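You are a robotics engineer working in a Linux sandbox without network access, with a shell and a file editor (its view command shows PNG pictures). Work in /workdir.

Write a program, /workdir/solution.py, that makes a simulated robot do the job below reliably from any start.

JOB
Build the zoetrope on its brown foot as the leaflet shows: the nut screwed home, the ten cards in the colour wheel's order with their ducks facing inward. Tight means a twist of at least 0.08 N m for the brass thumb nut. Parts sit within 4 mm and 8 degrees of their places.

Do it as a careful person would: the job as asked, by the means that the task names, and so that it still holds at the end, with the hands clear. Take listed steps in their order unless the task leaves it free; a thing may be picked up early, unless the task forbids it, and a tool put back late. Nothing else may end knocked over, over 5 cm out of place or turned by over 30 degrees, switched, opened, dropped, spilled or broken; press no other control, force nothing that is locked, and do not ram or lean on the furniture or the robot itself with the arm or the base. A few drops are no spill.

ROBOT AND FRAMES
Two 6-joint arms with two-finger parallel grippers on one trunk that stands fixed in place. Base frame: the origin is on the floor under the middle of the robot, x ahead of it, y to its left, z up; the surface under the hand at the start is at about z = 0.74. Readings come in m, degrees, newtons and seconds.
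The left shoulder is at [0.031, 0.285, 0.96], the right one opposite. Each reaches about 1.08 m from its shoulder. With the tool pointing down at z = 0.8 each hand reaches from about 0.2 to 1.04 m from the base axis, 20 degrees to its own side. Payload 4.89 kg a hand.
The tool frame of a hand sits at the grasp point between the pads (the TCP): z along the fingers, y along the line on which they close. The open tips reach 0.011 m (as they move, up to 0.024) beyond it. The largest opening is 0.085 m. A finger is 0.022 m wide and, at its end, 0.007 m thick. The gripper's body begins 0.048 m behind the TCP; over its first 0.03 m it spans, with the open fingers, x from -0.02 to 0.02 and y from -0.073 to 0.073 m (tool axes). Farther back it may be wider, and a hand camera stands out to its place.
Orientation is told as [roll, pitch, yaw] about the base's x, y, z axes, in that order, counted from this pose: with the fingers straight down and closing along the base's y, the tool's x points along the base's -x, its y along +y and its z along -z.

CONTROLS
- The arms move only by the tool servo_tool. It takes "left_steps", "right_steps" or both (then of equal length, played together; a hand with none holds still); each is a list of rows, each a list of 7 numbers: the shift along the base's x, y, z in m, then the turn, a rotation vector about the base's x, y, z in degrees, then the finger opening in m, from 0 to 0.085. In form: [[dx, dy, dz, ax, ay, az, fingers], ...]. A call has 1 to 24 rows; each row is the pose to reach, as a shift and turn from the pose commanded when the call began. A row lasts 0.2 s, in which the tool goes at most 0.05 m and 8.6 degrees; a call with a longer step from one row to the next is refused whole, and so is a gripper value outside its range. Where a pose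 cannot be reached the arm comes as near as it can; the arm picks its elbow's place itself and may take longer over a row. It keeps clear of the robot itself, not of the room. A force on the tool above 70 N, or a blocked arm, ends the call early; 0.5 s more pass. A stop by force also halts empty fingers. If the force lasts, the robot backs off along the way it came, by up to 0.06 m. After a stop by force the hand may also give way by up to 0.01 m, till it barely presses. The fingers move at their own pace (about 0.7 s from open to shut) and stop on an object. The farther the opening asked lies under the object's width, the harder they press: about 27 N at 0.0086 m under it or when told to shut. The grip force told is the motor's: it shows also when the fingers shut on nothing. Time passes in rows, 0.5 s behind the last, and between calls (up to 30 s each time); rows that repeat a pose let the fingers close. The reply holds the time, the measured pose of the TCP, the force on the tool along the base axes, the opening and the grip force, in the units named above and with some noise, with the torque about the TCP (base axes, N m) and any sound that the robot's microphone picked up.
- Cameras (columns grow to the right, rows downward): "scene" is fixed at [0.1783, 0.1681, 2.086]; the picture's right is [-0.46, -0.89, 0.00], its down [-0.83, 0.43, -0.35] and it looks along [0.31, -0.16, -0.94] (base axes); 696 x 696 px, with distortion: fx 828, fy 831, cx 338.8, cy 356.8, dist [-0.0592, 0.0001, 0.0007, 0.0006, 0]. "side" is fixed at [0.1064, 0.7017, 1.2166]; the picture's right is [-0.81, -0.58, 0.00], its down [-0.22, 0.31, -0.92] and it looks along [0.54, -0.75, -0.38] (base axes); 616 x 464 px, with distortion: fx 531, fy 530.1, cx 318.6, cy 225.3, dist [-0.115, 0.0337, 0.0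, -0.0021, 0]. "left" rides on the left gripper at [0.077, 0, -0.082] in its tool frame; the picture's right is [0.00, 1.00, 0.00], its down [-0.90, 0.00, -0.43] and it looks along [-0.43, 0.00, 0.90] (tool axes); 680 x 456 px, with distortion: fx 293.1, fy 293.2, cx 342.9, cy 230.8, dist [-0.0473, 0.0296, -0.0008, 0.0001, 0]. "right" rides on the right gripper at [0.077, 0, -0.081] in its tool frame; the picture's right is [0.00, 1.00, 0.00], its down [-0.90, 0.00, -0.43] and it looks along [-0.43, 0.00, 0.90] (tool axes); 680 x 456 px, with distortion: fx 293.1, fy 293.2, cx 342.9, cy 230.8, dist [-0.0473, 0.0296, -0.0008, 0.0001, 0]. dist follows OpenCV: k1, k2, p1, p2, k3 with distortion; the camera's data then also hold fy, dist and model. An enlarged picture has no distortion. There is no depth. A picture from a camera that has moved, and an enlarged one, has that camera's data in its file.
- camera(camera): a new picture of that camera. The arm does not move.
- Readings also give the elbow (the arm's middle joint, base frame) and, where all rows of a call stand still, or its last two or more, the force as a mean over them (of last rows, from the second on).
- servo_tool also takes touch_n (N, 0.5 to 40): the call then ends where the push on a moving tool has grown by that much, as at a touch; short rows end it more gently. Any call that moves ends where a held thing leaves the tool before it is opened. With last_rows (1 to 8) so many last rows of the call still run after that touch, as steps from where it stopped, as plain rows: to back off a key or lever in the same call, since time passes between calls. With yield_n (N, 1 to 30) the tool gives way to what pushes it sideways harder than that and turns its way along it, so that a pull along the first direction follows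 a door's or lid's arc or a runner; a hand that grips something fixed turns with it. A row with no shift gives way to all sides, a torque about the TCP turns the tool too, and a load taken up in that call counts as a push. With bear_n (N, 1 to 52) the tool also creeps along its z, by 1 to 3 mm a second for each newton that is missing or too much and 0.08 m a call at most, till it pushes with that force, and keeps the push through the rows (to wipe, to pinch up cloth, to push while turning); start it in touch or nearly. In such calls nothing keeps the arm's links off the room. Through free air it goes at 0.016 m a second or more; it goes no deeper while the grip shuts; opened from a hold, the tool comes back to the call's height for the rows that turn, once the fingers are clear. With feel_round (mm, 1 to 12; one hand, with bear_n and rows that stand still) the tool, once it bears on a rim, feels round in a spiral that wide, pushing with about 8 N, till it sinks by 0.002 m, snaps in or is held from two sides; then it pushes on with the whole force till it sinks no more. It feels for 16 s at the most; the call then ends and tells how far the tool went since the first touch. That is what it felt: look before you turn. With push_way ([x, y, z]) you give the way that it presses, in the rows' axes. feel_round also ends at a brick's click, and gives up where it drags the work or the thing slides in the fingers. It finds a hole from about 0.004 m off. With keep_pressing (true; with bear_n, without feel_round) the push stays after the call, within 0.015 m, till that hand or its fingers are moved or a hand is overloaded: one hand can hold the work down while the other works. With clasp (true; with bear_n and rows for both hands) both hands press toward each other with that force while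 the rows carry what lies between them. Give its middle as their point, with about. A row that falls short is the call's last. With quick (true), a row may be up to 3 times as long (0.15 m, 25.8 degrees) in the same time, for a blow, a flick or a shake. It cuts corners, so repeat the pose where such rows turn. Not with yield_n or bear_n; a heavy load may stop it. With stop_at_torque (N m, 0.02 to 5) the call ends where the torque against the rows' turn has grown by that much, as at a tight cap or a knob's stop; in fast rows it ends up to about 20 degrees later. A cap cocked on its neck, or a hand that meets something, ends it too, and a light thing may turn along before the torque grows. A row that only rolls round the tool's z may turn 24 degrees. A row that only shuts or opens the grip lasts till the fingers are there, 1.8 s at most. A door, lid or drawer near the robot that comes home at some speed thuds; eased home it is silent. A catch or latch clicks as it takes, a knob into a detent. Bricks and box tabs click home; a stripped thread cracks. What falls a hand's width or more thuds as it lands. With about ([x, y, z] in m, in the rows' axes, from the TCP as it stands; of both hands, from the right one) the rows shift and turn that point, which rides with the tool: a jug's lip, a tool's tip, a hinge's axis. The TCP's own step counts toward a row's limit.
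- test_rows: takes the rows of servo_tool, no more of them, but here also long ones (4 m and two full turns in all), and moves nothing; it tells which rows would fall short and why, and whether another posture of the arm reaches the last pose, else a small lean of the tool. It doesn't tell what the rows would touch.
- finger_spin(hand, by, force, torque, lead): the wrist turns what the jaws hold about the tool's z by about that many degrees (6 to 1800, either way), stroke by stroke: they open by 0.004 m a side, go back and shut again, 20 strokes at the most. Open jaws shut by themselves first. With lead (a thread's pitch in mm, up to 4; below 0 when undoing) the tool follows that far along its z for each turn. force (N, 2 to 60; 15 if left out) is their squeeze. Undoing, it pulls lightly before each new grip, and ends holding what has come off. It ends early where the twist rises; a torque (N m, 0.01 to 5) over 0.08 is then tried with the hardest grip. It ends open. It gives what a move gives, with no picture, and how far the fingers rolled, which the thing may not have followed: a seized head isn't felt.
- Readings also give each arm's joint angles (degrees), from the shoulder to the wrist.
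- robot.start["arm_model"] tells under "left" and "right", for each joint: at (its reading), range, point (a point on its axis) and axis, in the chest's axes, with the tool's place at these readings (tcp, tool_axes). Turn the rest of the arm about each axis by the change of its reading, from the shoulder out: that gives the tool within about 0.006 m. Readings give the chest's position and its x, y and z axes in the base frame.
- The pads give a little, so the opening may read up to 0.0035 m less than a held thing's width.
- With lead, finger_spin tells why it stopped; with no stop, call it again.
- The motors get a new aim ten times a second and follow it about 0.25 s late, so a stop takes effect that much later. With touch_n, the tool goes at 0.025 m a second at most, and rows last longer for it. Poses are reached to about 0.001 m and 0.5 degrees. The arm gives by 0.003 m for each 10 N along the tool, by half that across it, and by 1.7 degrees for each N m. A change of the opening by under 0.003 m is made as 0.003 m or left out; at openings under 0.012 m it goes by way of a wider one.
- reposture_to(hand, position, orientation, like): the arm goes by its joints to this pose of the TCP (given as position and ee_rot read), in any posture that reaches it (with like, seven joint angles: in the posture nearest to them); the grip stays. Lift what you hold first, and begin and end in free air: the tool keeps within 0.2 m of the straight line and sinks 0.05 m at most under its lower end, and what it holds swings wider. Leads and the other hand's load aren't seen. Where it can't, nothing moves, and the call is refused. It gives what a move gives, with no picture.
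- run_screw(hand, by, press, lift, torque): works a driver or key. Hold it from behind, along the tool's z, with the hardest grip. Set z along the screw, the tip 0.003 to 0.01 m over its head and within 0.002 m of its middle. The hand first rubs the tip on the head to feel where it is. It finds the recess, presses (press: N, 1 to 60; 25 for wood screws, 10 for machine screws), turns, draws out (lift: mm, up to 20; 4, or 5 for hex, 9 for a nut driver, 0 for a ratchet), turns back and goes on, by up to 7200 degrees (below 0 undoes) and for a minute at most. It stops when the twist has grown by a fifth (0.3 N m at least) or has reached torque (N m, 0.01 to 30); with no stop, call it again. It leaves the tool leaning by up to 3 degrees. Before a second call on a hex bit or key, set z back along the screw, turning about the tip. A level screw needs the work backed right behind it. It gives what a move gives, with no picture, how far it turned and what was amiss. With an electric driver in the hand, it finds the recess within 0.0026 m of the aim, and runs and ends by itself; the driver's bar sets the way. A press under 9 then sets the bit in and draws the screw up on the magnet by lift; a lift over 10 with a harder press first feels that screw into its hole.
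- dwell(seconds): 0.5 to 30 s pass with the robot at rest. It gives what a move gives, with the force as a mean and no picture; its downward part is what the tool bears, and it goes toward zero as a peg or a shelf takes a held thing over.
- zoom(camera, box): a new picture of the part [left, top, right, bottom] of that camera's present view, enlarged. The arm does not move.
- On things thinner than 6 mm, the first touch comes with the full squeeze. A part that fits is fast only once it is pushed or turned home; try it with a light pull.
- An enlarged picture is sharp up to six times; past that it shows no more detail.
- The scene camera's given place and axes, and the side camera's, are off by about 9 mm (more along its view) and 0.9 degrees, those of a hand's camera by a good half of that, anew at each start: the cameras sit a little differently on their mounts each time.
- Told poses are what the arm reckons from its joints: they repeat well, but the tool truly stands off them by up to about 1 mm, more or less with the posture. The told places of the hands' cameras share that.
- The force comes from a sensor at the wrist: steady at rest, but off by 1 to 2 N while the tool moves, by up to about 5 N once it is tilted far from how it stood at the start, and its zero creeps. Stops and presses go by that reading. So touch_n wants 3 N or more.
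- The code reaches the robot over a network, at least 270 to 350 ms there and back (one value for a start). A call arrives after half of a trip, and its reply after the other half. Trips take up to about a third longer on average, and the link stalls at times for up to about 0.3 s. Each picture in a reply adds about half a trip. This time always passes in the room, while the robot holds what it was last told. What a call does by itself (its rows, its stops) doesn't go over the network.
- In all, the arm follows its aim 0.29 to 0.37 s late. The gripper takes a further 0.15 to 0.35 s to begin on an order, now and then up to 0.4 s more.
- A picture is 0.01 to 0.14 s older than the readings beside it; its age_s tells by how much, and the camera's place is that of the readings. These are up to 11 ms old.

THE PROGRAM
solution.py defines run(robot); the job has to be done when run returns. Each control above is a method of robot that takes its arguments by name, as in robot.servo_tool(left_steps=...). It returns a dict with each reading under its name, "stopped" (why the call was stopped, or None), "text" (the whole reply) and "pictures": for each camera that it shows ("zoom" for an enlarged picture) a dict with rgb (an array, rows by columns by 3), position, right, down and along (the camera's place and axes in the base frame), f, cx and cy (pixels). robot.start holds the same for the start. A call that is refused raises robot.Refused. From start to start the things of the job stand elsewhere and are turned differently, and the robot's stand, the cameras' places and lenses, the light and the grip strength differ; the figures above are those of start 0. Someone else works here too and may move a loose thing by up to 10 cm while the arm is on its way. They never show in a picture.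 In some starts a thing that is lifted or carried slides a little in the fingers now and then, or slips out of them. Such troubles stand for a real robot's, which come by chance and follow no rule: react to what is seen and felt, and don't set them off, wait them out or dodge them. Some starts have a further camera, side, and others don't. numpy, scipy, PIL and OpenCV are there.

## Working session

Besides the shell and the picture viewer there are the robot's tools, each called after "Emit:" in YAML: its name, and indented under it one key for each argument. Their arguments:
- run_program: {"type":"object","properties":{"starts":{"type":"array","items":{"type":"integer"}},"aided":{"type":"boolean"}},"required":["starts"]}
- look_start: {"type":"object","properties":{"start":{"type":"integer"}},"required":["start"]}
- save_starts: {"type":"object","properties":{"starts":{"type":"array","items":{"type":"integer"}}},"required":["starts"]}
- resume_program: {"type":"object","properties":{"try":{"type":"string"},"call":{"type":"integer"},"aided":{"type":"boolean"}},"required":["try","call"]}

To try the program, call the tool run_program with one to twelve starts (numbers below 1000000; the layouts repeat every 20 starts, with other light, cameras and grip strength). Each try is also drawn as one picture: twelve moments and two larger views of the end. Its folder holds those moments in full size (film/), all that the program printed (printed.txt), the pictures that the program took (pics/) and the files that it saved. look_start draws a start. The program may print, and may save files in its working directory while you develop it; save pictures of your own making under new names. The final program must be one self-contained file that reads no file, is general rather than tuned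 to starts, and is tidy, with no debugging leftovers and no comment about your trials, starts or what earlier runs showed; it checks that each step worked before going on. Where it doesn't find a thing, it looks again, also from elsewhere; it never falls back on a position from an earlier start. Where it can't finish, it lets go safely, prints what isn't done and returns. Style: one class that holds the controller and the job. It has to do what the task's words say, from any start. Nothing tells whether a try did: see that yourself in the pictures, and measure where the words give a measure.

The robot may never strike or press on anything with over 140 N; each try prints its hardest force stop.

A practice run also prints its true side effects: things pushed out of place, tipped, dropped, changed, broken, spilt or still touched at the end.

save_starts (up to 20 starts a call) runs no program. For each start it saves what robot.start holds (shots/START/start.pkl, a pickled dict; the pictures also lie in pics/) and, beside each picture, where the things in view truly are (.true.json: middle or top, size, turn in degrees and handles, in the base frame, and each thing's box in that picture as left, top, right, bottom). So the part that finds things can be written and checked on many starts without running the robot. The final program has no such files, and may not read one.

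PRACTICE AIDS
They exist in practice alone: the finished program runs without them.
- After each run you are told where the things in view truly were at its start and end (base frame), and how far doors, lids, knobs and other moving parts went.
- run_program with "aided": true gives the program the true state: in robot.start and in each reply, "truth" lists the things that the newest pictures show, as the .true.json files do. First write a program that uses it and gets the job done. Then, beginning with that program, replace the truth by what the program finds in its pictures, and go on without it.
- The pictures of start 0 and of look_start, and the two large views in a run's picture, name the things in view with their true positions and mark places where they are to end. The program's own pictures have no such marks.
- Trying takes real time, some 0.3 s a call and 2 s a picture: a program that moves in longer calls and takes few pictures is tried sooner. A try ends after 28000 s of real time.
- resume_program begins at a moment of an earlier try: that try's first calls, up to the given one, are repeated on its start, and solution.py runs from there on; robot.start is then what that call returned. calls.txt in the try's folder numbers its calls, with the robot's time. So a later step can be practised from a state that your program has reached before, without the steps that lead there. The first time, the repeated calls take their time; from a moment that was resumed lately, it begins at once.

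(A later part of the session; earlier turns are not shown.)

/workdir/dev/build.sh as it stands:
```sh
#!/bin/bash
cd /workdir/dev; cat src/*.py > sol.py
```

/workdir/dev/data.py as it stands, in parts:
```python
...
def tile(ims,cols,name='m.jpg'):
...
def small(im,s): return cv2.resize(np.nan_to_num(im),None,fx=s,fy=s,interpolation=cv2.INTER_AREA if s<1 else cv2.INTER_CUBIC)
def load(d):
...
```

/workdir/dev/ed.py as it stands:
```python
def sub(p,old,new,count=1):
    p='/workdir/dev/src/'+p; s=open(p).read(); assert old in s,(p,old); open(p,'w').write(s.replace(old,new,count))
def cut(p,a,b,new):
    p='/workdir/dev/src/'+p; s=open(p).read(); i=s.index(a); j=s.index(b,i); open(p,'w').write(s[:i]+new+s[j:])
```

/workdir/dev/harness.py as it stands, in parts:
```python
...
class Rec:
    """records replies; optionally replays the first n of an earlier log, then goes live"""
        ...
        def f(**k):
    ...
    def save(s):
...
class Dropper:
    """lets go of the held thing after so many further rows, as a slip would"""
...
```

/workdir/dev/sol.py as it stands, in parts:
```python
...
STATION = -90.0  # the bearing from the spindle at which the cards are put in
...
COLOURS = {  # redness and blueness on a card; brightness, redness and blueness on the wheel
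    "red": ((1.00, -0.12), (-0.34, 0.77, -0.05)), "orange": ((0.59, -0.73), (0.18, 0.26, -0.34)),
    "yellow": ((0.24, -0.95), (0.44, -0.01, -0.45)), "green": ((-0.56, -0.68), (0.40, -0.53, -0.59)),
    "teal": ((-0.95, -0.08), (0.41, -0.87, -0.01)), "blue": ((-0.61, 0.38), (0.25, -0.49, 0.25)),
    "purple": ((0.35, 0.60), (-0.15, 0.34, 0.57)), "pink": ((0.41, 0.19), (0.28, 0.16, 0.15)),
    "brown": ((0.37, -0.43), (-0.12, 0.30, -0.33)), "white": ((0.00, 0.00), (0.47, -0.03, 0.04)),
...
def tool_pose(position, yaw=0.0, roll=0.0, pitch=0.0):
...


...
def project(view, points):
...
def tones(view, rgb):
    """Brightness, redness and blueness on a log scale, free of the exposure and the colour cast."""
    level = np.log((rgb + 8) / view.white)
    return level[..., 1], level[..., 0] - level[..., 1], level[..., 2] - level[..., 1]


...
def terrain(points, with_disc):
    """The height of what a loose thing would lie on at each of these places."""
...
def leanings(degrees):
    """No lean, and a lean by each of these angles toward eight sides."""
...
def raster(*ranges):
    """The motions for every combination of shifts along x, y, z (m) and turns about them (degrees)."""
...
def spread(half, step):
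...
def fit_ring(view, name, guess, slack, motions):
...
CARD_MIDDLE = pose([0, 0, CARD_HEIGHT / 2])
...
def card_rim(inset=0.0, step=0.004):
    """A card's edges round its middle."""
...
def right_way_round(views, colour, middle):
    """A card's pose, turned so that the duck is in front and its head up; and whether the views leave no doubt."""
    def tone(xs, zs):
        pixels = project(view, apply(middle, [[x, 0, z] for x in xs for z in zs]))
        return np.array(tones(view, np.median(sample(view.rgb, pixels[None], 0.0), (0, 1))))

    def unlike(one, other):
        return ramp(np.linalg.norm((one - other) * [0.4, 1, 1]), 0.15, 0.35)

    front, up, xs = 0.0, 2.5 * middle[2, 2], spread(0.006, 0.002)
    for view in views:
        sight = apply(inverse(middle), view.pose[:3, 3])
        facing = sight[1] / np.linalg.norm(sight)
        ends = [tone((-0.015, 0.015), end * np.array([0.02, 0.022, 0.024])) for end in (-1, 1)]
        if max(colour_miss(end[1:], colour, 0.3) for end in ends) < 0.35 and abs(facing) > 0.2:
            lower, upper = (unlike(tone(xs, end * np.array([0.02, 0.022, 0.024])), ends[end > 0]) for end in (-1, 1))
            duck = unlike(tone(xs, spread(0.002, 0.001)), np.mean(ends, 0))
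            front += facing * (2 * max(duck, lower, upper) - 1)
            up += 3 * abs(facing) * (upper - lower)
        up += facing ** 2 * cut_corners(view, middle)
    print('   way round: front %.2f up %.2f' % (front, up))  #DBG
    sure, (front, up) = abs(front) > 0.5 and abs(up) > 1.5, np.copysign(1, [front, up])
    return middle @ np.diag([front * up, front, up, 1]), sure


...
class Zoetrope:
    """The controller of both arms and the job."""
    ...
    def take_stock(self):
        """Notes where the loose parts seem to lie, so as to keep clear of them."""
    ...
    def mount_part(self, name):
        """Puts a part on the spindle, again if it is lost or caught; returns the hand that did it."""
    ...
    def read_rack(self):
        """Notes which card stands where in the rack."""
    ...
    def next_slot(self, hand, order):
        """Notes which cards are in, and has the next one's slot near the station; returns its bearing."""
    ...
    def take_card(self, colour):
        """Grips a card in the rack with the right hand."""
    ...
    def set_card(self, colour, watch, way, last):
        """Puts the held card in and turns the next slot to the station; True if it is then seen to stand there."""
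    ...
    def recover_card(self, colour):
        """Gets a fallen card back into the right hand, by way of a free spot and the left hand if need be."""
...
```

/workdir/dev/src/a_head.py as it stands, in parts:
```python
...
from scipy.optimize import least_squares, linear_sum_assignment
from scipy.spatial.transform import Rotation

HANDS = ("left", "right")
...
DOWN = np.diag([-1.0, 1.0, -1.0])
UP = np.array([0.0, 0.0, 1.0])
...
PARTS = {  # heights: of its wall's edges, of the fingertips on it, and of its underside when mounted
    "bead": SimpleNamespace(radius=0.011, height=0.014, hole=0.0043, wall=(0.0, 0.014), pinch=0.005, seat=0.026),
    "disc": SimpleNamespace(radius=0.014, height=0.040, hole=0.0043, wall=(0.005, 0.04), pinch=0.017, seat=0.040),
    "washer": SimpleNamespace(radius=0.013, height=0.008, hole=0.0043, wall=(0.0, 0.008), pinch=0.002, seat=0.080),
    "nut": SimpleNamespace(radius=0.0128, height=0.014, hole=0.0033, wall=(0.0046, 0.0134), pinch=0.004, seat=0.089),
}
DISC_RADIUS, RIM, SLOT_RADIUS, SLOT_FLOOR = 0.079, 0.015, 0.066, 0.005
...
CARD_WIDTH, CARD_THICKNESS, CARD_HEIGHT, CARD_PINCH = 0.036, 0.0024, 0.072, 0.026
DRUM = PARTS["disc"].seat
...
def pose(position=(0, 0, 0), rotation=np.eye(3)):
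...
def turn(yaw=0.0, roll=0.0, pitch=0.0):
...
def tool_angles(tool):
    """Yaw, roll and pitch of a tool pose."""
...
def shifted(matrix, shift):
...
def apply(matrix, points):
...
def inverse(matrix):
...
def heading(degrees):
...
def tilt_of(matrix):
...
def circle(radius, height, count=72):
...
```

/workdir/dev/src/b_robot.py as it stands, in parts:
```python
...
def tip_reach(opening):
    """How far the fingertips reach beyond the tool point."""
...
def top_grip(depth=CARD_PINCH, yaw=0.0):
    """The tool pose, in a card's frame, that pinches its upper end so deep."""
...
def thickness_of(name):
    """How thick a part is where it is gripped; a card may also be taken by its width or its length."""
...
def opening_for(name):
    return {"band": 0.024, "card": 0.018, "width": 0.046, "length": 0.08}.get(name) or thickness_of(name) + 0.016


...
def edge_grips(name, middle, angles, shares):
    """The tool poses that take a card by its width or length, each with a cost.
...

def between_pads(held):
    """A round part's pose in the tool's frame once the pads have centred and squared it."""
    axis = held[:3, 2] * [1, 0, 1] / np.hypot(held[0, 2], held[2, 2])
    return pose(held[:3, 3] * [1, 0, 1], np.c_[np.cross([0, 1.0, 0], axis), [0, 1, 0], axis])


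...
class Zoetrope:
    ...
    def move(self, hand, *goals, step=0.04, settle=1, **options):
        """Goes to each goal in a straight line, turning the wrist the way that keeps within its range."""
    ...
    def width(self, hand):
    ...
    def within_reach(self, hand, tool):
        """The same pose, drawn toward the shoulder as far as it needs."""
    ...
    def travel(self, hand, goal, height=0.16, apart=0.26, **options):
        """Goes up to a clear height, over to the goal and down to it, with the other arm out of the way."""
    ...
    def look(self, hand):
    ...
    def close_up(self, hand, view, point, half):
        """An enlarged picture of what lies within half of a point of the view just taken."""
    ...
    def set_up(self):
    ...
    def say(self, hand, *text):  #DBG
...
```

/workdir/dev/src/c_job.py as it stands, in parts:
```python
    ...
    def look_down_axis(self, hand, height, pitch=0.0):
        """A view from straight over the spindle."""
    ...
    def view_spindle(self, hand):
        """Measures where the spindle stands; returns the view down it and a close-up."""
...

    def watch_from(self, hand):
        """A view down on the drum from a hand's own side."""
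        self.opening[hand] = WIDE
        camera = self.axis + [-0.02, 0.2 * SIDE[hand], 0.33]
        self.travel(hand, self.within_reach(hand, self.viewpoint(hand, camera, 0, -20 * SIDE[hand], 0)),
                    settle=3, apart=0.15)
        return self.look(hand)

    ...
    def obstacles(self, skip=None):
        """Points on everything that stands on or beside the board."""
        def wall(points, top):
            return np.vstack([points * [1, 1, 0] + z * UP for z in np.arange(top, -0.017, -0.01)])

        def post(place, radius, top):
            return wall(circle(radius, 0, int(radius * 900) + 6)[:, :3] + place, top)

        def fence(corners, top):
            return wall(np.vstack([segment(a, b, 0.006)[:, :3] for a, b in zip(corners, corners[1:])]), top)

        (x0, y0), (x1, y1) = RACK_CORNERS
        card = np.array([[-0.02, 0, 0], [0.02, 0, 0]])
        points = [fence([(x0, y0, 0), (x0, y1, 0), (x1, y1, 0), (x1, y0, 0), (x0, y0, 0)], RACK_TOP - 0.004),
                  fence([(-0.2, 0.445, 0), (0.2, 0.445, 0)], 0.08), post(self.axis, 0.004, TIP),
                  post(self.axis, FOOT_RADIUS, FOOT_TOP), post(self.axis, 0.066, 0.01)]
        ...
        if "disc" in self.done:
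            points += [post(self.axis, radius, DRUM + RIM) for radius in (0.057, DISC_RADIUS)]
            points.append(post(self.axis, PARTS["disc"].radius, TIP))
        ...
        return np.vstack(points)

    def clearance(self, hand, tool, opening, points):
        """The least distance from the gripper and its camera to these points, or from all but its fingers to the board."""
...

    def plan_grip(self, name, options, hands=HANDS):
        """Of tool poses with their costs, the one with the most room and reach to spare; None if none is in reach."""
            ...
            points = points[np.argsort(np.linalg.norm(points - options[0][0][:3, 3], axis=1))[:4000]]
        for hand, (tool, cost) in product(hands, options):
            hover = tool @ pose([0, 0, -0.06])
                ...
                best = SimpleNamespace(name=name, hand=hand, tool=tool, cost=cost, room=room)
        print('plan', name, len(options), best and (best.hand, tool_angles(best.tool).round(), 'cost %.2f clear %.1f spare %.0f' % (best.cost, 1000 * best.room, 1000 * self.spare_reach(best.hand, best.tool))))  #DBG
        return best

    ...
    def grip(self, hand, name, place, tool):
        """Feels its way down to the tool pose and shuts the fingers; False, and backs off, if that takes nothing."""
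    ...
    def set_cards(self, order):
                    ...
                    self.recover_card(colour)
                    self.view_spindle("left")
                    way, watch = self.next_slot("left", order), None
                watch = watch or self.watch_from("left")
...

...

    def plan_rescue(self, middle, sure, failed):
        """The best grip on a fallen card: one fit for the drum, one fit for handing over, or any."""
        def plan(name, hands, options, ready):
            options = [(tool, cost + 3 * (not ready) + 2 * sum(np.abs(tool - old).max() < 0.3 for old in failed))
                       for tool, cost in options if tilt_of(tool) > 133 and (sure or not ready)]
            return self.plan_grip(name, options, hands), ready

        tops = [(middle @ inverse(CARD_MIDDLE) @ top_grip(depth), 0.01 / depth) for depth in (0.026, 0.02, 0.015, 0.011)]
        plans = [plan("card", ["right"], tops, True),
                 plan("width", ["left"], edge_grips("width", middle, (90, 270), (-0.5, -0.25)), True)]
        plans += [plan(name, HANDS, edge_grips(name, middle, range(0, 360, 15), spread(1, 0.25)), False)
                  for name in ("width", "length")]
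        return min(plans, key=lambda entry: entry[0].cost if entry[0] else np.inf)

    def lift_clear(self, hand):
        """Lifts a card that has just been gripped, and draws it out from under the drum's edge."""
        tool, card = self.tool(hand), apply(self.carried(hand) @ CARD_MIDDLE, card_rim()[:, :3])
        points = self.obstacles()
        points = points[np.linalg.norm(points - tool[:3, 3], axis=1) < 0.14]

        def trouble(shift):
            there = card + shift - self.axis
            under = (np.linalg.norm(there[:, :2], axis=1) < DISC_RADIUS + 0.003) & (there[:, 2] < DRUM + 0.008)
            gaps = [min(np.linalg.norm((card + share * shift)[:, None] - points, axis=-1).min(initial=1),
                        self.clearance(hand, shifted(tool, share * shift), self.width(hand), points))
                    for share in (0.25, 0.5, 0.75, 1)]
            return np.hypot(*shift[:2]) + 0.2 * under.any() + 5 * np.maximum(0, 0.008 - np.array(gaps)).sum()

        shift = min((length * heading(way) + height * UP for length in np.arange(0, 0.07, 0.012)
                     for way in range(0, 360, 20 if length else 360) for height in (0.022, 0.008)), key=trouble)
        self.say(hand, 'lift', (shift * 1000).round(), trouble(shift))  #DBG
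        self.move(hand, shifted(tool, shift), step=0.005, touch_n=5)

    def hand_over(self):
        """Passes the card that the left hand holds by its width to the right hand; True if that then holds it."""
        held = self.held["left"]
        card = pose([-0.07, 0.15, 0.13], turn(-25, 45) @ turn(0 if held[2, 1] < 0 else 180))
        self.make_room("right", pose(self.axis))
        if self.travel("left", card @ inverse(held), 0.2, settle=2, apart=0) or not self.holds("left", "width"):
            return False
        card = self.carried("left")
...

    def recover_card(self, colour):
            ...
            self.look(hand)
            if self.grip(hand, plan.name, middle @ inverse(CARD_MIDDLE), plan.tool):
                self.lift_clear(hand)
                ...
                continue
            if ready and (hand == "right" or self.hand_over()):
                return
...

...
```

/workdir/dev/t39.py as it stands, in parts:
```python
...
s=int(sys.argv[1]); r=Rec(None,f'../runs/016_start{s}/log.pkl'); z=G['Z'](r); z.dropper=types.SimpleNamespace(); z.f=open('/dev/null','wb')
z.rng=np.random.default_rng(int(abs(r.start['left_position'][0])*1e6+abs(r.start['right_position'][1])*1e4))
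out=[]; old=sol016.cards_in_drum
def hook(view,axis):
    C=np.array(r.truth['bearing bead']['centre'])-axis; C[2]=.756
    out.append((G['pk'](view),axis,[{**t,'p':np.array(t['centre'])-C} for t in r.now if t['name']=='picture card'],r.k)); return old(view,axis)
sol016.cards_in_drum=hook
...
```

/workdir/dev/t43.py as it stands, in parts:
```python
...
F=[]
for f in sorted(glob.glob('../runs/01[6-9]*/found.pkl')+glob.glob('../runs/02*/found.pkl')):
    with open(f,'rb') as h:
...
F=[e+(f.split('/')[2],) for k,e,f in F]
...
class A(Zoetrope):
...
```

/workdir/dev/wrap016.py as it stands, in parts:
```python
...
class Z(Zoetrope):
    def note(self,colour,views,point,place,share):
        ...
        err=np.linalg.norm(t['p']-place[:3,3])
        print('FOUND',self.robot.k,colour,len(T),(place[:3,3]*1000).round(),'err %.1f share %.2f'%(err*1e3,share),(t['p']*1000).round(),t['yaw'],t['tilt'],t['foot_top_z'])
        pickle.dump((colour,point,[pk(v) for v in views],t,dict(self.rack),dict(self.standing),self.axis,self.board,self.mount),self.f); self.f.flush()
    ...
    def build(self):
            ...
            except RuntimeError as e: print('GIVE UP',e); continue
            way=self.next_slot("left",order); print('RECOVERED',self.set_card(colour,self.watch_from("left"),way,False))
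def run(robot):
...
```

```bash
cd /workdir/dev; python - <<'E'
from ed import *
sub('c_job.py','''        def wall(points, top):
            return np.vstack([points * [1, 1, 0] + z * UP for z in np.arange(top, -0.017, -0.01)])

        def post(place, radius, top):
            return wall(circle(radius, 0, int(radius * 900) + 6)[:, :3] + place, top)
''','''        def wall(points, top, bottom=-0.017):
            return np.vstack([points * [1, 1, 0] + z * UP for z in np.arange(top, bottom, -0.007)])

        def post(place, radius, *heights):
            return wall(circle(radius, 0, int(radius * 900) + 6)[:, :3] + place, *heights)
''')
sub('c_job.py','post(self.axis, radius, DRUM + RIM) for radius in (0.057, DISC_RADIUS)]','post(self.axis, radius, DRUM + RIM, DRUM) for radius in (0.057, 0.068, DISC_RADIUS)]')
sub('b_robot.py','''    return {"band": 0.024, "card": 0.018, "width": 0.046, "length": 0.08}.get(name) or thickness_of(name) + 0.016''','''    special = {"band": 0.024, "card": 0.018, "width": 0.046, "length": 0.08, "drag": 0.004}
    return special.get(name) or thickness_of(name) + 0.016''')
sub('b_robot.py','''def between_pads''','''def face_grips(middle, spins, yaws):
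    """The tool poses that pinch a card's faces over an edge, each with a cost; at no spin that edge is the top."""
    edges = [middle @ pose(rotation=turn(pitch=spin)) @ pose(UP * (CARD_WIDTH if spin % 180 else CARD_HEIGHT) / 2)
             for spin in spins]
    return [(edge @ pose(-CARD_HEIGHT * UP) @ top_grip(depth, yaw), 0.01 / depth)
            for edge, yaw, depth in product(edges, yaws, (CARD_PINCH, 0.02, 0.015, 0.011))]


def drag_holds(middle):
    """The tool poses that set the shut fingertips on a lying card, each with a cost."""
    spots = apply(middle, [[x, 0, z] for x in (-0.008, 0.008) for z in spread(0.026, 0.013)])
    return [(pose(spot, lean @ turn(yaw) @ DOWN) @ pose(-tip_reach(0) * UP), 4 - abs(lean[2] @ middle[:3, 1]))
            for lean, spot, yaw in product(leanings([20]), spots, range(0, 360, 30))]


def between_pads''')
cut('c_job.py','    def plan_rescue','    def hand_over','''    def plan_rescue(self, middle, sure, failed):
        """The best hold on a fallen card, and whether it is fit for the drum or for handing over."""
        holds = [("card", ["right"], face_grips(middle, [0], [0]), True),
                 ("width", ["left"], edge_grips("width", middle, (90, 270), (-0.5, -0.25)), True)] * sure
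        holds += [(name, HANDS, edge_grips(name, middle, range(0, 360, 15), spread(1, 0.25)), False)
                  for name in ("width", "length")]
        holds += [("card", HANDS, face_grips(middle, range(0, 360, 90), (0, 180)), False),
                  ("drag", HANDS, drag_holds(middle), False)]
        best = None, False
        for name, hands, options, ready in holds:
            options = [(tool, cost + 3 * (not ready) + 2 * sum(np.abs(tool - old).max() < 0.3 for old in failed))
                       for tool, cost in options if tilt_of(tool) > 133]
            plan = self.plan_grip(name, options, hands, best[0])
            best = best if plan is best[0] else (plan, ready)
        return best

    def way_out(self, hand, middle, heights, margin):
        """The shortest free shift of the hand that takes a card so far out from under the drum."""
        tool, card, points = self.tool(hand), apply(middle, card_rim(step=0.006)[:, :3]), self.obstacles()
        points = cKDTree(points[np.linalg.norm(points - tool[:3, 3], axis=1) < 0.16])

        def trouble(shift):
            there = card + shift
            under = (np.linalg.norm((there - self.axis)[:, :2], axis=1) < DISC_RADIUS + margin) & (there[:, 2] < DRUM)
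            gaps = np.array([(points.query(card + share * shift)[0].min(),
                              self.clearance(hand, shifted(tool, share * shift), self.width(hand), points.data))
                             for share in (0.25, 0.5, 0.75, 1)])
            return (np.hypot(*shift[:2]) + 0.2 * under.any() + 0.1 * (terrain(there, False) < 0).mean()
                    + 5 * np.maximum(0, 0.008 - gaps).sum())

        return min((length * heading(way) + height * UP for length in np.arange(margin - 0.003, 0.1, 0.015)
                    for way in range(0, 360, 20 if length else 360) for height in heights), key=trouble)

    def drag_card(self, hand, middle, tool):
        """Slides a card into the open under the shut fingertips."""
        self.move(hand, tool @ pose(0.008 * UP), step=0.005, touch_n=4)
        if np.linalg.norm((self.tool(hand) - tool)[:3, 3]) < 0.015:
            shift = self.way_out(hand, middle, [0], 0.025)
            self.say(hand, 'drag', (shift * 1000).round())  #DBG
            self.move(hand, shifted(self.tool(hand), shift), step=0.005, bear_n=4)
        self.move(hand, self.tool(hand) @ pose(-0.06 * UP), step=0.012)

''')
cut('c_job.py','''            if self.grip(hand, plan.name, middle @''','''            if ready and (hand''','''            if plan.name == "drag":
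                self.drag_card(hand, middle, plan.tool)
            elif self.grip(hand, plan.name, middle @ inverse(CARD_MIDDLE), plan.tool):
                shift = self.way_out(hand, middle, (0.022, 0.008), 0.003)
                self.say(hand, 'lift', (shift * 1000).round())  #DBG
                self.move(hand, shifted(self.tool(hand), shift), step=0.005, touch_n=5)
            if self.held[hand] is None or not self.holds(hand, plan.name):
                failed.append(plan.tool)
                continue
''')
cut('c_job.py','    def plan_grip','        for hand, (tool, cost)','''    def plan_grip(self, name, options, hands=HANDS, best=None):
        """Of tool poses with their costs, the one with the most room and reach to spare; else the best so far."""
        points = self.obstacles(name)
        if options:
            points = points[np.argsort(np.linalg.norm(points - options[0][0][:3, 3], axis=1))[:4000]]
''')
sub('c_job.py',"        print('plan', name, len(options), best and","        if best and best.name == name: print('plan', name, len(options), best and")
sub('a_head.py','from scipy.spatial.transform','from scipy.spatial import cKDTree\nfrom scipy.spatial.transform')
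sub('c_job.py','''                    self.view_spindle("left")
''','''                    self.centre_on_nut("left")
''')
sub('c_job.py','''    def watch_from(''','''    def centre_on_nut(self, hand):
        """Measures the spindle's place anew, in case the foot has been nudged."""
        place, shifts = pose(self.axis + PARTS["nut"].seat * UP), spread(0.012, 0.001)
        near = self.close_up(hand, self.look_down_axis(hand, 0.25), place[:3, 3], 0.035)
        place, _, share = fit_ring(near, "nut", place, [0.01, 0.01, 1e-4, 0.1, 0.1, 1e-3], raster(shifts, shifts, 0, 0, 0, 0))
        self.say(hand, 'nut', ((place[:3, 3] - self.axis) * 1000).round(1), 'share %.2f' % share)  #DBG
        if share > 0.42:
            self.axis = place[:3, 3] * [1, 1, 0]

    def watch_from(''')
E
./build.sh; cat > t45.py <<'E'
from t43 import *
import time,io,contextlib
R=pickle.load(open('RF.pkl','rb'))
for i in (1,3,5,7,9,11,13,14,16,19,23,25,29,31,37):
    e=F[i]; z=A(e); P=R[i][0]; t=time.time()
    with contextlib.redirect_stdout(io.StringIO()): p,ready=z.plan_rescue(P,True,[])
    z.tool=lambda h:p.tool; z.width=lambda h:thickness_of(p.name) if p.name!='drag' else .004; t1=time.time(); sh=z.way_out(p.hand,P,*(([0],.025) if p.name=='drag' else ((.022,.008),.003)))
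    print(i,(P[:3,3]*1e3).round(),e[3]['tilt'],p.name,p.hand,ready,(p.tool[:3,3]*1e3).round(),tool_angles(p.tool).round(),'cost %.1f room %.1f'%(p.cost,p.room*1e3),(sh*1e3).round(),'%.1fs %.1fs'%(t1-t,time.time()-t1))
E
python t45.py
```

```text
1 [-58. -83.  36.] 10 card right True [-59. -74.  85.] [  0. -10.  -0.] cost 6.2 room 1.3 [-23. -19.  22.] 2.1s 1.2s
3 [-116.  175.    3.] 90 width left True [-123.  182.   19.] [-46.  -0.   0.] cost 0.1 room 29.0 [ 0.  0. 22.] 1.1s 0.4s
5 [ -59. -115.   17.] 66 drag right False [ -67. -147.   51.] [ 0. 20.  0.] cost 5.6 room 13.5 [ -4. -22.   0.] 2.3s 0.5s
7 [-14. -59.   3.] 90 drag right False [-19. -90.  25.] [119.   5. -19.] cost 8.0 room 5.7 [67.  0.  0.] 9.2s 0.6s
9 [-16. -62.   5.] 94 drag right False [-21. -93.  30.] [119.   5. -19.] cost 7.6 room 7.1 [67.  0.  0.] 7.6s 0.5s
11 [-15. -75.   7.] 98 drag right False [ -3. -86.  30.] [119.   5. -19.] cost 6.7 room 10.3 [77. 28.  0.] 7.6s 0.5s
13 [-103. -235.   40.] 3 card right True [-105. -235.   74.] [90. -4.  0.] cost -0.1 room 25.8 [ 0.  0. 22.] 0.8s 0.5s
14 [ -90. -115.   17.] 109 drag right False [ -65. -139.   47.] [ 2. 14. 14.] cost 6.2 room 10.2 [ -4. -22.   0.] 6.8s 0.6s
16 [ -25. -325.   46.] 2 card right True [ -24. -325.   80.] [91.  2.  0.] cost -0.3 room 34.1 [ 0.  0. 22.] 0.9s 0.4s
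19 [-59. -81.  34.] 5 card right True [-59. -76.  84.] [ 3. -5.  0.] cost 3.3 room 3.3 [-15. -26.  22.] 1.0s 1.1s
23 [ -67. -237.   18.] 90 width right False [ -67. -237.   36.] [-9.  0.  0.] cost 2.9 room 13.8 [ 0.  0. 22.] 0.9s 0.7s
25 [ -7. -87.  18.] 90 drag right False [ 19. -95.  49.] [ 0. 20.  0.] cost 6.4 room 13.9 [-11. -19.   0.] 4.3s 0.5s
29 [ -25. -145.   40.] 2 card right True [ -24. -145.   74.] [90.  2.  0.] cost 0.2 room 27.2 [ 0.  0. 22.] 0.9s 0.9s
31 [-58. -82.  36.] 8 card right True [-58. -75.  85.] [ 1. -8. -0.] cost 3.3 room 3.5 [-15. -26.  22.] 0.9s 1.1s
37 [-137. -212.   11.] 107 width right False [-147. -211.   23.] [-7.  2. -2.] cost 2.9 room 14.5 [11. 10. 22.] 1.0s 0.4s
```

```bash
cd /workdir/dev; python - <<'E'
from ed import *
cut('b_robot.py','def face_grips','def between_pads','''def face_grips(middle, spins, yaws, shares, slants):
    """The tool poses that pinch a card's faces over an edge, each with a cost; at no spin that edge is the top."""
    options = []
    for spin, yaw, share, slant, depth in product(spins, yaws, shares, slants, (CARD_PINCH, 0.02, 0.015, 0.011)):
        along, up = (CARD_HEIGHT, CARD_WIDTH) if spin % 180 else (CARD_WIDTH, CARD_HEIGHT)
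        tips = pose(rotation=turn(pitch=spin)) @ pose([share * (along / 2 - 0.011), 0, up / 2 - depth], turn(pitch=slant))
        options.append((middle @ tips @ tool_pose(tip_reach(0) * UP, yaw), 0.01 / depth + 0.02 * abs(slant)))
    return options


def drag_holds(middle):
    """The tool poses that set the shut fingertips on a lying card, each with a cost."""
    spots = apply(middle, [[x, 0, z] for x in (-0.008, 0.008) for z in spread(0.026, 0.013)])
    return [(pose(spot, lean @ turn(yaw) @ DOWN) @ pose(-tip_reach(0) * UP), 3.0)
            for lean, spot, yaw in product(leanings([20]), spots, range(0, 360, 30))
            if abs(lean[:, 2] @ middle[:3, 1]) > 0.7]


''')
sub('c_job.py','face_grips(middle, [0], [0])','face_grips(middle, [0], [0], [0], [0])')
sub('c_job.py','face_grips(middle, range(0, 360, 90), (0, 180))','face_grips(middle, range(0, 360, 90), (0, 180), (-1, 0, 1), (-20, 0, 20))')
sub('c_job.py','''        self.move(hand, tool @ pose(0.008 * UP), step=0.005, touch_n=4)
        if np.linalg.norm((self.tool(hand) - tool)[:3, 3]) < 0.015:
''','''        self.move(hand, tool @ pose(0.03 * UP), step=0.005, touch_n=4)
        if self.tool(hand)[2, 3] < tool[2, 3] + 0.008:
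''')
sub('c_job.py','''        self.move(hand, self.tool(hand) @ pose(-0.06 * UP), step=0.012)

    def hand_over''','''        self.move(hand, self.tool(hand) @ pose(-0.07 * UP), step=0.012)

    def hand_over''')
E
./build.sh; python t45.py | grep -v True; cp sol.py sol017.py; cat > ../solution.py <<'E'
import sys, traceback, pickle, copy
sys.path.insert(0,'/workdir/dev')
from sol017 import *
from harness import Rec, Dropper
np.set_printoptions(precision=4,suppress=True,linewidth=200,legacy='1.25')
def pk(v):
    v=copy.copy(v); v.rgb=v.rgb.astype(np.uint8); v.hidden=v.hidden.astype(np.uint8); return v
class Z(Zoetrope):
    def true(self,colour):
        C=np.array(self.robot.truth['bearing bead']['centre'])-self.axis; C[2]=.756
        T=[{**t,'p':np.array(t['centre'])-C} for t in self.robot.now if t['name']=='picture card']
        return T[list(COLOURS).index(colour)] if len(T)==10 else None
    def note(self,colour,views,point,place,share):
        t=self.true(colour); self.looks+=1
        if self.looks>12: raise RuntimeError('too long')
        if t is None: print('FOUND ?',(place[:3,3]*1000).round(),share); return
        print('FOUND',self.robot.k,colour,'err %.1f share %.2f'%(np.linalg.norm(t['p']-place[:3,3])*1e3,share),(t['p']*1000).round(),t['yaw'],t['tilt'])
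        pickle.dump((colour,point,[pk(v) for v in views],t,dict(self.rack),dict(self.standing),self.axis,dict(self.board),self.mount),self.f); self.f.flush()
    def build(self):
        self.set_up(); self.read_rack()
        self.travel("right", self.within_reach("right", tool_pose([0.09, -0.2, 0.23])))
        self.survey.append(self.look("right")); self.take_stock(); self.view_spindle("right")
        for name in ("bead","disc"):
            self.mount_part(name); self.done.append(name)
        order=['red']+[str(c) for c in self.rng.permutation(list(COLOURS)[1:])]; first=int(self.rng.integers(1,5))
        way=self.next_slot("right",order); watch=self.watch_from("left")
        for i,colour in enumerate(order[:first+4]):
            n=len(self.standing); self.looks=0
            if not self.take_card(colour): print('no card',colour); return
            if i>=first: self.dropper.hand="right"; self.dropper.left=int(self.rng.integers(8,26))
            if self.set_card(colour,watch,way,False): way=STATION; continue
            self.next_slot("right",order)
            if len(self.standing)<=i:
                self.recover_card(colour)
                way=self.next_slot("left",order); watch=self.watch_from("left"); ok=self.set_card(colour,watch,way,False); print('RECOVERED',colour,ok,self.true(colour))
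                if not ok: return
            way=self.next_slot("right",order); watch=self.watch_from("left")
def run(robot):
    keep=sys.stdout; sys.stdout=open('dbg.txt','w',buffering=1); msg='ok'
    d=Dropper(robot); r=Rec(d); z=Z(r); z.dropper=d; z.rng=np.random.default_rng(int(abs(r.start['left_position'][0])*1e6+abs(r.start['right_position'][1])*1e4)); z.f=open('found.pkl','wb')
    try: z.run()
    except Exception as e: traceback.print_exc(file=sys.stdout); msg=repr(e)
    r.save(); sys.stdout=keep; print(msg, z.done[-1:])
E
cat > show.sh <<'E'
#!/bin/bash
for d in "$@"; do echo == $d; sed -n '/on spindle disc/,$p' /workdir/runs/$d/dbg.txt | grep -v -e '^   cand' -e 'drum scores' -e brought -e '^   seen' -e ' drum \[' -e 'on spindle disc' -e ' standing ' -e 'in slot' -e 'r card \[' | awk '/^plan/{p=$0; next} {if(p)print p; p=""; print}' | sed 's/| tcp \(\[[^]]*\]\).*F/\1 F/; s/np.float64//g; s/stopped in row [0-9]* ([a-z]* hand)://; s/the force on the tool changed[^[]*/touch /; s/; the commanded[^[]*/ /; s/array//; s/{.name.*yaw/yaw/; s/, .foot_top.*//; s/  */ /g' | grep -v 'gripped card.* \[-\?[0-9.]* -[0-9.]* 7[34]\.[0-9 ]*\] F' | cut -c1-140; done
E
chmod +x show.sh
```

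```text
5 [ -59. -115.   17.] 66 drag right False [ -67. -147.   51.] [ 0. 20.  0.] cost 5.6 room 13.5 [ -4. -22.   0.] 2.2s 0.5s
7 [-14. -59.   3.] 90 drag right False [-19. -90.  25.] [119.   5. -19.] cost 8.0 room 5.7 [67.  0.  0.] 8.5s 0.6s
9 [-16. -62.   5.] 94 drag right False [-21. -93.  30.] [119.   5. -19.] cost 7.5 room 7.1 [67.  0.  0.] 8.4s 0.6s
11 [-15. -75.   7.] 98 drag right False [ -3. -86.  30.] [119.   5. -19.] cost 6.6 room 10.3 [77. 28.  0.] 8.6s 0.6s
14 [ -90. -115.   17.] 109 drag right False [ -65. -139.   47.] [ 2. 14. 14.] cost 6.2 room 10.2 [ -4. -22.   0.] 7.0s 0.4s
23 [ -67. -237.   18.] 90 width right False [ -67. -237.   36.] [-9.  0.  0.] cost 2.9 room 13.8 [ 0.  0. 22.] 0.8s 0.6s
25 [ -7. -87.  18.] 90 card right False [ 27. -87.  44.] [ 1.  0. 20.] cost 3.9 room 11.8 [ 0.  0. 22.] 0.9s 1.0s
37 [-137. -212.   11.] 107 width right False [-147. -211.   23.] [-7.  2. -2.] cost 2.9 room 14.5 [11. 10. 22.] 1.0s 0.4s
```

Emit:
run_program:
  starts: [520,523,526,531]
  aided: true

```text
start 520: the program ran to its end; ended at 434 s after 207 calls; force stops 0; side effects: none; picture: runs/017_start520/film.png
truly, at the start (base frame, m): bearing bead middle [0.73, -0.04, 0.763], turned -109.0 degrees; drum disc middle [0.524, 0.173, 0.776], turned 31.0 degrees; picture card middle [0.73, -0.19, 0.796], turned -90.0 degrees; picture card middle [0.58, -0.31, 0.796], turned -90.0 degrees; picture card middle [0.73, -0.31, 0.796], turned -90.0 degrees; picture card middle [0.58, -0.19, 0.796], turned -90.0 degrees; picture card middle [0.655, -0.28, 0.796], turned -90.0 degrees; picture card middle [0.655, -0.16, 0.796], turned -90.0 degrees; picture card middle [0.73, -0.25, 0.796], turned -90.0 degrees; picture card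 middle [0.58, -0.25, 0.796], turned -90.0 degrees; picture card middle [0.655, -0.22, 0.796], turned -90.0 degrees; picture card middle [0.655, -0.34, 0.796], turned -90.0 degrees; drum band middle [0.791, 0.331, 0.768], turned -8.0 degrees; thick washer middle [0.786, -0.201, 0.76], turned -75.0 degrees; brass thumb nut middle [0.824, -0.012, 0.763], turned -144.0 degrees; zoetrope foot middle [0.62, -0.015, 0.807], turned -90.0 degrees
truly, at the end (base frame, m): bearing bead middle [0.62, -0.015, 0.789], turned -63.0 degrees; drum disc middle [0.62, -0.015, 0.816], turned 180.0 degrees; picture card middle [0.66, 0.039, 0.836], turned -36.0 degrees; picture card middle [0.681, 0.005, 0.836], turned -72.0 degrees; picture card middle [0.73, -0.31, 0.796], turned -90.0 degrees; picture card middle [0.58, -0.19, 0.796], turned -90.0 degrees; picture card middle [0.681, -0.035, 0.836], turned -108.0 degrees; picture card middle [0.655, -0.16, 0.796], turned -90.0 degrees; picture card middle [0.658, -0.067, 0.836], turned -144.0 degrees; picture card middle [0.58, -0.25, 0.796], turned -90.0 degrees; picture card middle [0.655, -0.22, 0.796], turned -90.0 degrees; picture card middle [0.62, -0.131, 0.772], turned -180.0 degrees; drum band middle [0.791, 0.331, 0.768], turned -8.0 degrees; thick washer middle [0.786, -0.201, 0.76], turned -75.0 degrees; brass thumb nut middle [0.824, -0.012, 0.763], turned -144.0 degrees; zoetrope foot middle [0.62, -0.015, 0.807], turned -90.0 degrees
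TypeError("can't multiply sequence by non-int of type 'numpy.bool'") ['purple']

start 523: the program ran to its end; ended at 322 s after 154 calls; force stops 0; side effects: none; picture: runs/017_start523/film.png
truly, at the start (base frame, m): bearing bead middle [0.911, 0.109, 0.763], turned -45.0 degrees; drum disc middle [0.71, 0.18, 0.776], turned -90.0 degrees; picture card middle [0.83, -0.19, 0.796], turned -90.0 degrees; picture card middle [0.68, -0.31, 0.796], turned -90.0 degrees; picture card middle [0.83, -0.31, 0.796], turned -90.0 degrees; picture card middle [0.68, -0.19, 0.796], turned -90.0 degrees; picture card middle [0.755, -0.28, 0.796], turned -90.0 degrees; picture card middle [0.755, -0.16, 0.796], turned -90.0 degrees; picture card middle [0.83, -0.25, 0.796], turned -90.0 degrees; picture card middle [0.68, -0.25, 0.796], turned -90.0 degrees; picture card middle [0.755, -0.22, 0.796], turned -90.0 degrees; picture card middle [0.755, -0.34, 0.796], turned -90.0 degrees; drum band middle [0.958, 0.313, 0.766], turned -32.0 degrees; thick washer middle [0.881, -0.217, 0.76], turned 27.0 degrees; brass thumb nut middle [0.841, 0.06, 0.763], turned 72.0 degrees; zoetrope foot middle [0.72, -0.015, 0.807], turned -90.0 degrees
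truly, at the end (base frame, m): bearing bead middle [0.72, -0.015, 0.789], turned -50.0 degrees; drum disc middle [0.72, -0.015, 0.816], turned -72.0 degrees; picture card middle [0.758, -0.066, 0.836], turned -144.0 degrees; picture card middle [0.68, -0.31, 0.796], turned -90.0 degrees; picture card middle [0.83, -0.31, 0.796], turned -90.0 degrees; picture card middle [0.72, -0.131, 0.772], turned -180.0 degrees; picture card middle [0.755, -0.28, 0.796], turned -90.0 degrees; picture card middle [0.755, -0.16, 0.796], turned -90.0 degrees; picture card middle [0.83, -0.25, 0.796], turned -90.0 degrees; picture card middle [0.68, -0.25, 0.796], turned -90.0 degrees; picture card middle [0.755, -0.22, 0.796], turned -90.0 degrees; picture card middle [0.755, -0.34, 0.796], turned -90.0 degrees; drum band middle [0.958, 0.313, 0.766], turned -32.0 degrees; thick washer middle [0.881, -0.217, 0.76], turned 27.0 degrees; brass thumb nut middle [0.841, 0.06, 0.763], turned 72.0 degrees; zoetrope foot middle [0.72, -0.015, 0.807], turned -90.0 degrees
TypeError("can't multiply sequence by non-int of type 'numpy.bool'") ['red']

start 526: the program ran to its end; ended at 353 s after 168 calls; force stops 0; side effects: none; picture: runs/017_start526/film.png
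truly, at the start (base frame, m): bearing bead middle [0.721, -0.15, 0.763], turned 157.0 degrees; drum disc middle [0.577, 0.109, 0.776], turned 85.0 degrees; picture card middle [0.78, -0.24, 0.796], turned -90.0 degrees; picture card middle [0.63, -0.36, 0.796], turned -90.0 degrees; picture card middle [0.78, -0.36, 0.796], turned -90.0 degrees; picture card middle [0.63, -0.24, 0.796], turned -90.0 degrees; picture card middle [0.705, -0.33, 0.796], turned -90.0 degrees; picture card middle [0.705, -0.21, 0.796], turned -90.0 degrees; picture card middle [0.78, -0.3, 0.796], turned -90.0 degrees; picture card middle [0.63, -0.3, 0.796], turned -90.0 degrees; picture card middle [0.705, -0.27, 0.796], turned -90.0 degrees; picture card middle [0.705, -0.39, 0.796], turned -90.0 degrees; drum band middle [0.81, 0.235, 0.768], turned -90.0 degrees; thick washer middle [0.83, -0.177, 0.76], turned -102.0 degrees; brass thumb nut middle [0.843, 0.07, 0.763], turned -139.0 degrees; zoetrope foot middle [0.67, -0.065, 0.807], turned -90.0 degrees
truly, at the end (base frame, m): bearing bead middle [0.67, -0.065, 0.789], turned -102.0 degrees; drum disc middle [0.67, -0.065, 0.816], turned 108.0 degrees; picture card middle [0.707, -0.117, 0.836], turned -144.0 degrees; picture card middle [0.635, -0.194, 0.773], turned -147.0 degrees; picture card middle [0.78, -0.36, 0.796], turned -90.0 degrees; picture card middle [0.628, -0.24, 0.796], turned -90.0 degrees; picture card middle [0.705, -0.33, 0.796], turned -90.0 degrees; picture card middle [0.705, -0.21, 0.796], turned -90.0 degrees; picture card middle [0.78, -0.3, 0.796], turned -90.0 degrees; picture card middle [0.63, -0.3, 0.796], turned -90.0 degrees; picture card middle [0.705, -0.27, 0.796], turned -90.0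 degrees; picture card middle [0.705, -0.39, 0.796], turned -90.0 degrees; drum band middle [0.81, 0.235, 0.768], turned -90.0 degrees; thick washer middle [0.83, -0.177, 0.76], turned -102.0 degrees; brass thumb nut middle [0.843, 0.07, 0.763], turned -139.0 degrees; zoetrope foot middle [0.67, -0.065, 0.807], turned -90.0 degrees
TypeError("can't multiply sequence by non-int of type 'numpy.bool'") ['red']

start 531: the program ran to its end; ended at 90 s after 49 calls; force stops 0; side effects: none; picture: runs/017_start531/film.png
truly, at the start (base frame, m): bearing bead middle [0.86, -0.144, 0.763], turned 127.0 degrees; drum disc middle [0.664, 0.172, 0.776], turned -175.0 degrees; picture card middle [0.83, -0.19, 0.796], turned -90.0 degrees; picture card middle [0.68, -0.31, 0.796], turned -90.0 degrees; picture card middle [0.83, -0.31, 0.796], turned -90.0 degrees; picture card middle [0.68, -0.19, 0.796], turned -90.0 degrees; picture card middle [0.755, -0.28, 0.796], turned -90.0 degrees; picture card middle [0.755, -0.16, 0.796], turned -90.0 degrees; picture card middle [0.83, -0.25, 0.796], turned -90.0 degrees; picture card middle [0.68, -0.25, 0.796], turned -90.0 degrees; picture card middle [0.755, -0.22, 0.796], turned -90.0 degrees; picture card middle [0.755, -0.34, 0.796], turned -90.0 degrees; drum band middle [0.928, 0.309, 0.768], turned 170.0 degrees; thick washer middle [0.836, 0.002, 0.76], turned -112.0 degrees; brass thumb nut middle [0.907, -0.224, 0.763], turned -112.0 degrees; zoetrope foot middle [0.72, -0.015, 0.807], turned -90.0 degrees
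truly, at the end (base frame, m): bearing bead middle [0.86, -0.144, 0.763], turned 127.0 degrees; drum disc middle [0.664, 0.172, 0.776], turned -175.0 degrees; picture card middle [0.83, -0.19, 0.796], turned -90.0 degrees; picture card middle [0.68, -0.31, 0.796], turned -90.0 degrees; picture card middle [0.83, -0.31, 0.796], turned -90.0 degrees; picture card middle [0.68, -0.19, 0.796], turned -90.0 degrees; picture card middle [0.755, -0.28, 0.796], turned -90.0 degrees; picture card middle [0.755, -0.16, 0.796], turned -90.0 degrees; picture card middle [0.83, -0.25, 0.796], turned -90.0 degrees; picture card middle [0.68, -0.25, 0.796], turned -90.0 degrees; picture card middle [0.755, -0.22, 0.796], turned -90.0 degrees; picture card middle [0.755, -0.34, 0.796], turned -90.0 degrees; drum band middle [0.928, 0.309, 0.768], turned 170.0 degrees; thick washer middle [0.836, 0.002, 0.76], turned -112.0 degrees; brass thumb nut middle [0.907, -0.224, 0.763], turned -112.0 degrees; orange t-shirt middle [0.794, 0.557, 0.778], its own corners (two of the hem, then the upper outer ends) [[0.75, 0.572, 0.745], [0.805, 0.575, 0.745], [0.893, 0.576, 0.745], [0.749, 0.506, 0.745]], the middle of its top edge [0.823, 0.555, 0.801], 19% lying open
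ok []
```

```bash
cd /workdir/dev; cat ../runs/017_start531/dbg.txt | cut -c1-200; ./show.sh 017_start520 017_start523 017_start526 | grep -v '^  *File\|^    \|Traceback\|\^\^\|~~'
```

```text
rack ['green', 'pink', 'orange', 'blue', 'brown', 'teal', 'white', 'red', 'purple', 'yellow'] 0.97
rack ['green', 'pink', 'orange', 'blue', 'brown', 'teal', 'white', 'red', 'purple', 'yellow'] 0.65
rack ['green', 'pink', 'orange', 'blue', 'brown', 'teal', 'white', 'red', 'purple', 'yellow'] 1.03
Stopped: the cards were not all found in the rack
Not done: bead, disc, washer, nut, tightening, red card, orange card, yellow card, green card, teal card, blue card, purple card, pink card, brown card, white card, band
real 86 calls 49
== 017_start520
[98 218s] r gripped card [ 50. -175.3 74.2] F [0.0, 0.4, 0.3] w 0.0025
[135 293s] r gripped card [ -24.7 -264.7 73.9] F [-0.7, 0.1, 0.3] w 0.0025
[152 328s] r gripped card [ 50.5 -234.5 74.2] F [-0.5, 0.1, 0.2] w 0.0025
[169 362s] r gripped card [ -24.9 -325.2 75. ] F [0.6, 0.0, 0.0] w 0.0025
[171 372s] r STOP INJECTED drop [-59.5 -83. 143.6] F [0.1, 0.0, 0.2] w 0.0
FOUND 191 white err 1.9 share 0.73 [ -60. -116. 16.] -180.0 65
FOUND 206 white err 1.7 share 0.78 [ -60. -116. 16.] -180.0 65
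 way round: front 7.47 up -4.27
 try: z.run()
 stage()
 self.recover_card(colour)
 plan, ready = self.plan_rescue(middle, sure, failed)
 holds = [("card", ["right"], face_grips(middle, [0], [0], [0], [0]), True),
 ("width", ["left"], edge_grips("width", middle, (90, 270), (-0.5, -0.25)), True)] * sure
TypeError: can't multiply sequence by non-int of type 'numpy.bool'
real 663 calls 206
== 017_start523
[99 217s] r gripped card [ 49.9 -174.7 74.5] F [-0.4, 0.3, -0.3] w 0.0023
[118 260s] r STOP INJECTED drop [-60.1 -82.8 144.2] F [0.6, -0.1, -0.1] w 0.0
FOUND 138 green err 1.3 share 0.56 [ -60. -116. 16.] -180.0 65
FOUND 153 green err 1.3 share 0.62 [ -60. -116. 16.] -180.0 65
 way round: front 7.48 up -21.60
 try: z.run()
 stage()
 self.recover_card(colour)
 plan, ready = self.plan_rescue(middle, sure, failed)
 holds = [("card", ["right"], face_grips(middle, [0], [0], [0], [0]), True),
 ("width", ["left"], edge_grips("width", middle, (90, 270), (-0.5, -0.25)), True)] * sure
TypeError: can't multiply sequence by non-int of type 'numpy.bool'
real 460 calls 153
== 017_start526
[113 248s] r gripped card [ 50. -174.5 75. ] F [-1.7, 0.3, 1.2] w 0.0023
[132 290s] r STOP INJECTED drop [ -67.1 -119.3 171.6] F [-0.4, -0.2, 0.2] w 0.0
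FOUND 152 orange err 1.6 share 0.65 [ -95. -129. 17.] -147.0 90
FOUND 167 orange err 1.6 share 0.76 [ -95. -129. 17.] -147.0 90
 way round: front -7.81 up -4.16
 try: z.run()
 stage()
 self.recover_card(colour)
 plan, ready = self.plan_rescue(middle, sure, failed)
 holds = [("card", ["right"], face_grips(middle, [0], [0], [0], [0]), True),
 ("width", ["left"], edge_grips("width", middle, (90, 270), (-0.5, -0.25)), True)] * sure
TypeError: can't multiply sequence by non-int of type 'numpy.bool'
real 512 calls 167
```

```bash
cd /workdir/dev; cat > t46.py <<'E'
from data import *
import sol
r=Rec(None,'../runs/017_start531/log.pkl'); z=Zoetrope(r); z.set_up(); V=[]; old=sol.card_colour
def hook(v,p,h):
    c=old(v,p,h); 
    if not V or V[-1] is not v: V.append(v); print('\nwhite',v.white.round(),end=' ')
    px=project(v,apply(p,[0,0.0012,.068])); print(c.round(2),v.rgb[int(px[1]),int(px[0])].astype(int),end=' '); return c
sol.card_colour=hook
try: z.read_rack()
except RuntimeError: pass
tile([small(v.rgb,.7) for v in V[:3]],3)
E
python t46.py
```

```text
white [188. 189. 190.] [-0.56 -0.67] [111 206 101] [0.42 0.19] [255 167 205] [ 0.63 -0.68] [250 131  63] 
white [151. 154. 155.] [-0.57  0.35] [ 78 147 214] [ 0.38 -0.43] [138  92  59] [-0.93 -0.08] [ 62 163 151] [ 0.01 -0.05] [217 218 209] 
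white [155. 158. 160.] [ 1.17 -0.15] [229  74  65] [0.49 0.64] [144  90 173] [ 0.32 -1.92] [245 180  27] rack ['green', 'pink', 'orange', 'blue', 'brown', 'teal', 'white', 'red', 'purple', 'yellow'] 0.97

white [166. 168. 169.] [-0.54 -0.65] [ 98 176  88] [0.45 0.17] [237 150 182] [ 0.61 -0.72] [237 124  54] 
white [164. 166. 167.] [-0.53  0.34] [ 93 162 230] [ 0.38 -0.42] [158 107  70] [-0.85 -0.08] [ 70 180 166] [ 0.01 -0.05] [249 249 240] 
white [161. 164. 165.] [ 1.08 -0.15] [219  69  57] [0.46 0.61] [146  92 177] [ 0.27 -1.6 ] [252 194  30] rack ['green', 'pink', 'orange', 'blue', 'brown', 'teal', 'white', 'red', 'purple', 'yellow'] 0.65

white [165. 167. 168.] [-0.58 -0.69] [ 94 179  86] [0.48 0.19] [227 139 173] [ 0.64 -0.74] [205 106  51] 
white [181. 183. 184.] [-0.6   0.36] [ 91 172 249] [ 0.4  -0.44] [159 107  67] [-0.96 -0.09] [ 64 185 171] [ 0.01 -0.06] [246 246 233] 
white [161. 163. 164.] [ 1.12 -0.14] [231  70  59] [0.47 0.64] [140  87 170] [ 0.33 -1.98] [249 178  15] rack ['green', 'pink', 'orange', 'blue', 'brown', 'teal', 'white', 'red', 'purple', 'yellow'] 1.03
```

View /workdir/dev/m.jpg

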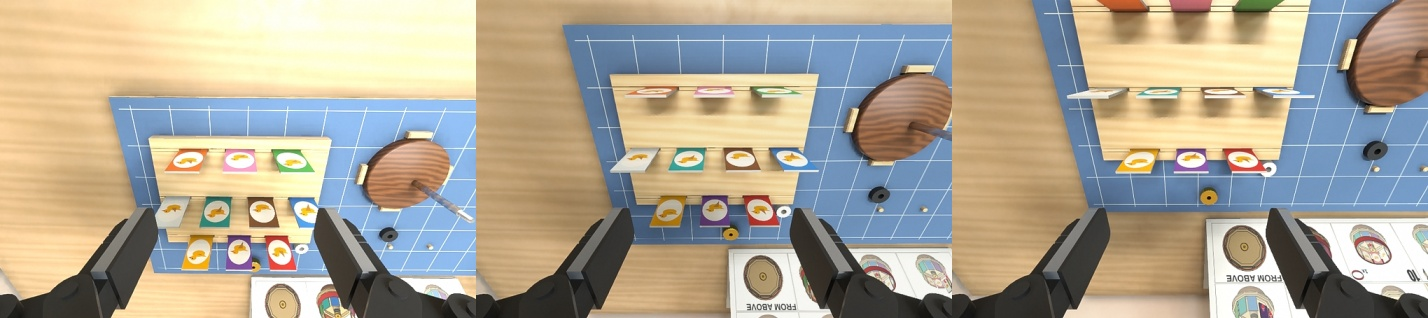

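```bash
cd /workdir/dev; python - <<'E'
from ed import *
sub('a_parts.py','''    return level[..., 1], level[..., 0] - level[..., 1], level[..., 2] - level[..., 1]''','''    return level[..., 1], *(np.clip(level[..., k] - level[..., 1], -1.1, 1.1) for k in (0, 2))''')
sub('a_search.py','sure, (front, up) = abs(front) > 0.5 and abs(up) > 1.5,','sure, (front, up) = bool(abs(front) > 0.5 and abs(up) > 1.5),')
cut('c_job.py','    def centre_on_nut','    def watch_from','')
sub('c_job.py','self.centre_on_nut("left")','self.view_spindle("left")')
E
./build.sh; cp sol.py sol017.py; python t46.py | grep rack -A0 | sed 's/.*rack/rack/'; sed -i "s/ | grep -v 'gripped card.*' | cut/ | grep -v 'r gripped card .* 7[345]\\\\.[0-9 ]*\\\\] F' | cut/" show.sh; tail -c 200 show.sh
```

```text
rack ['green', 'pink', 'orange', 'blue', 'brown', 'teal', 'white', 'red', 'purple', 'yellow'] 0.17
e force on the tool changed[^[]*/touch /; s/; the commanded[^[]*/ /; s/array//; s/{.name.*yaw/yaw/; s/, .foot_top.*//; s/  */ /g' | grep -v 'r gripped card .* 7[345]\.[0-9 ]*\] F' | cut -c1-140; done
```

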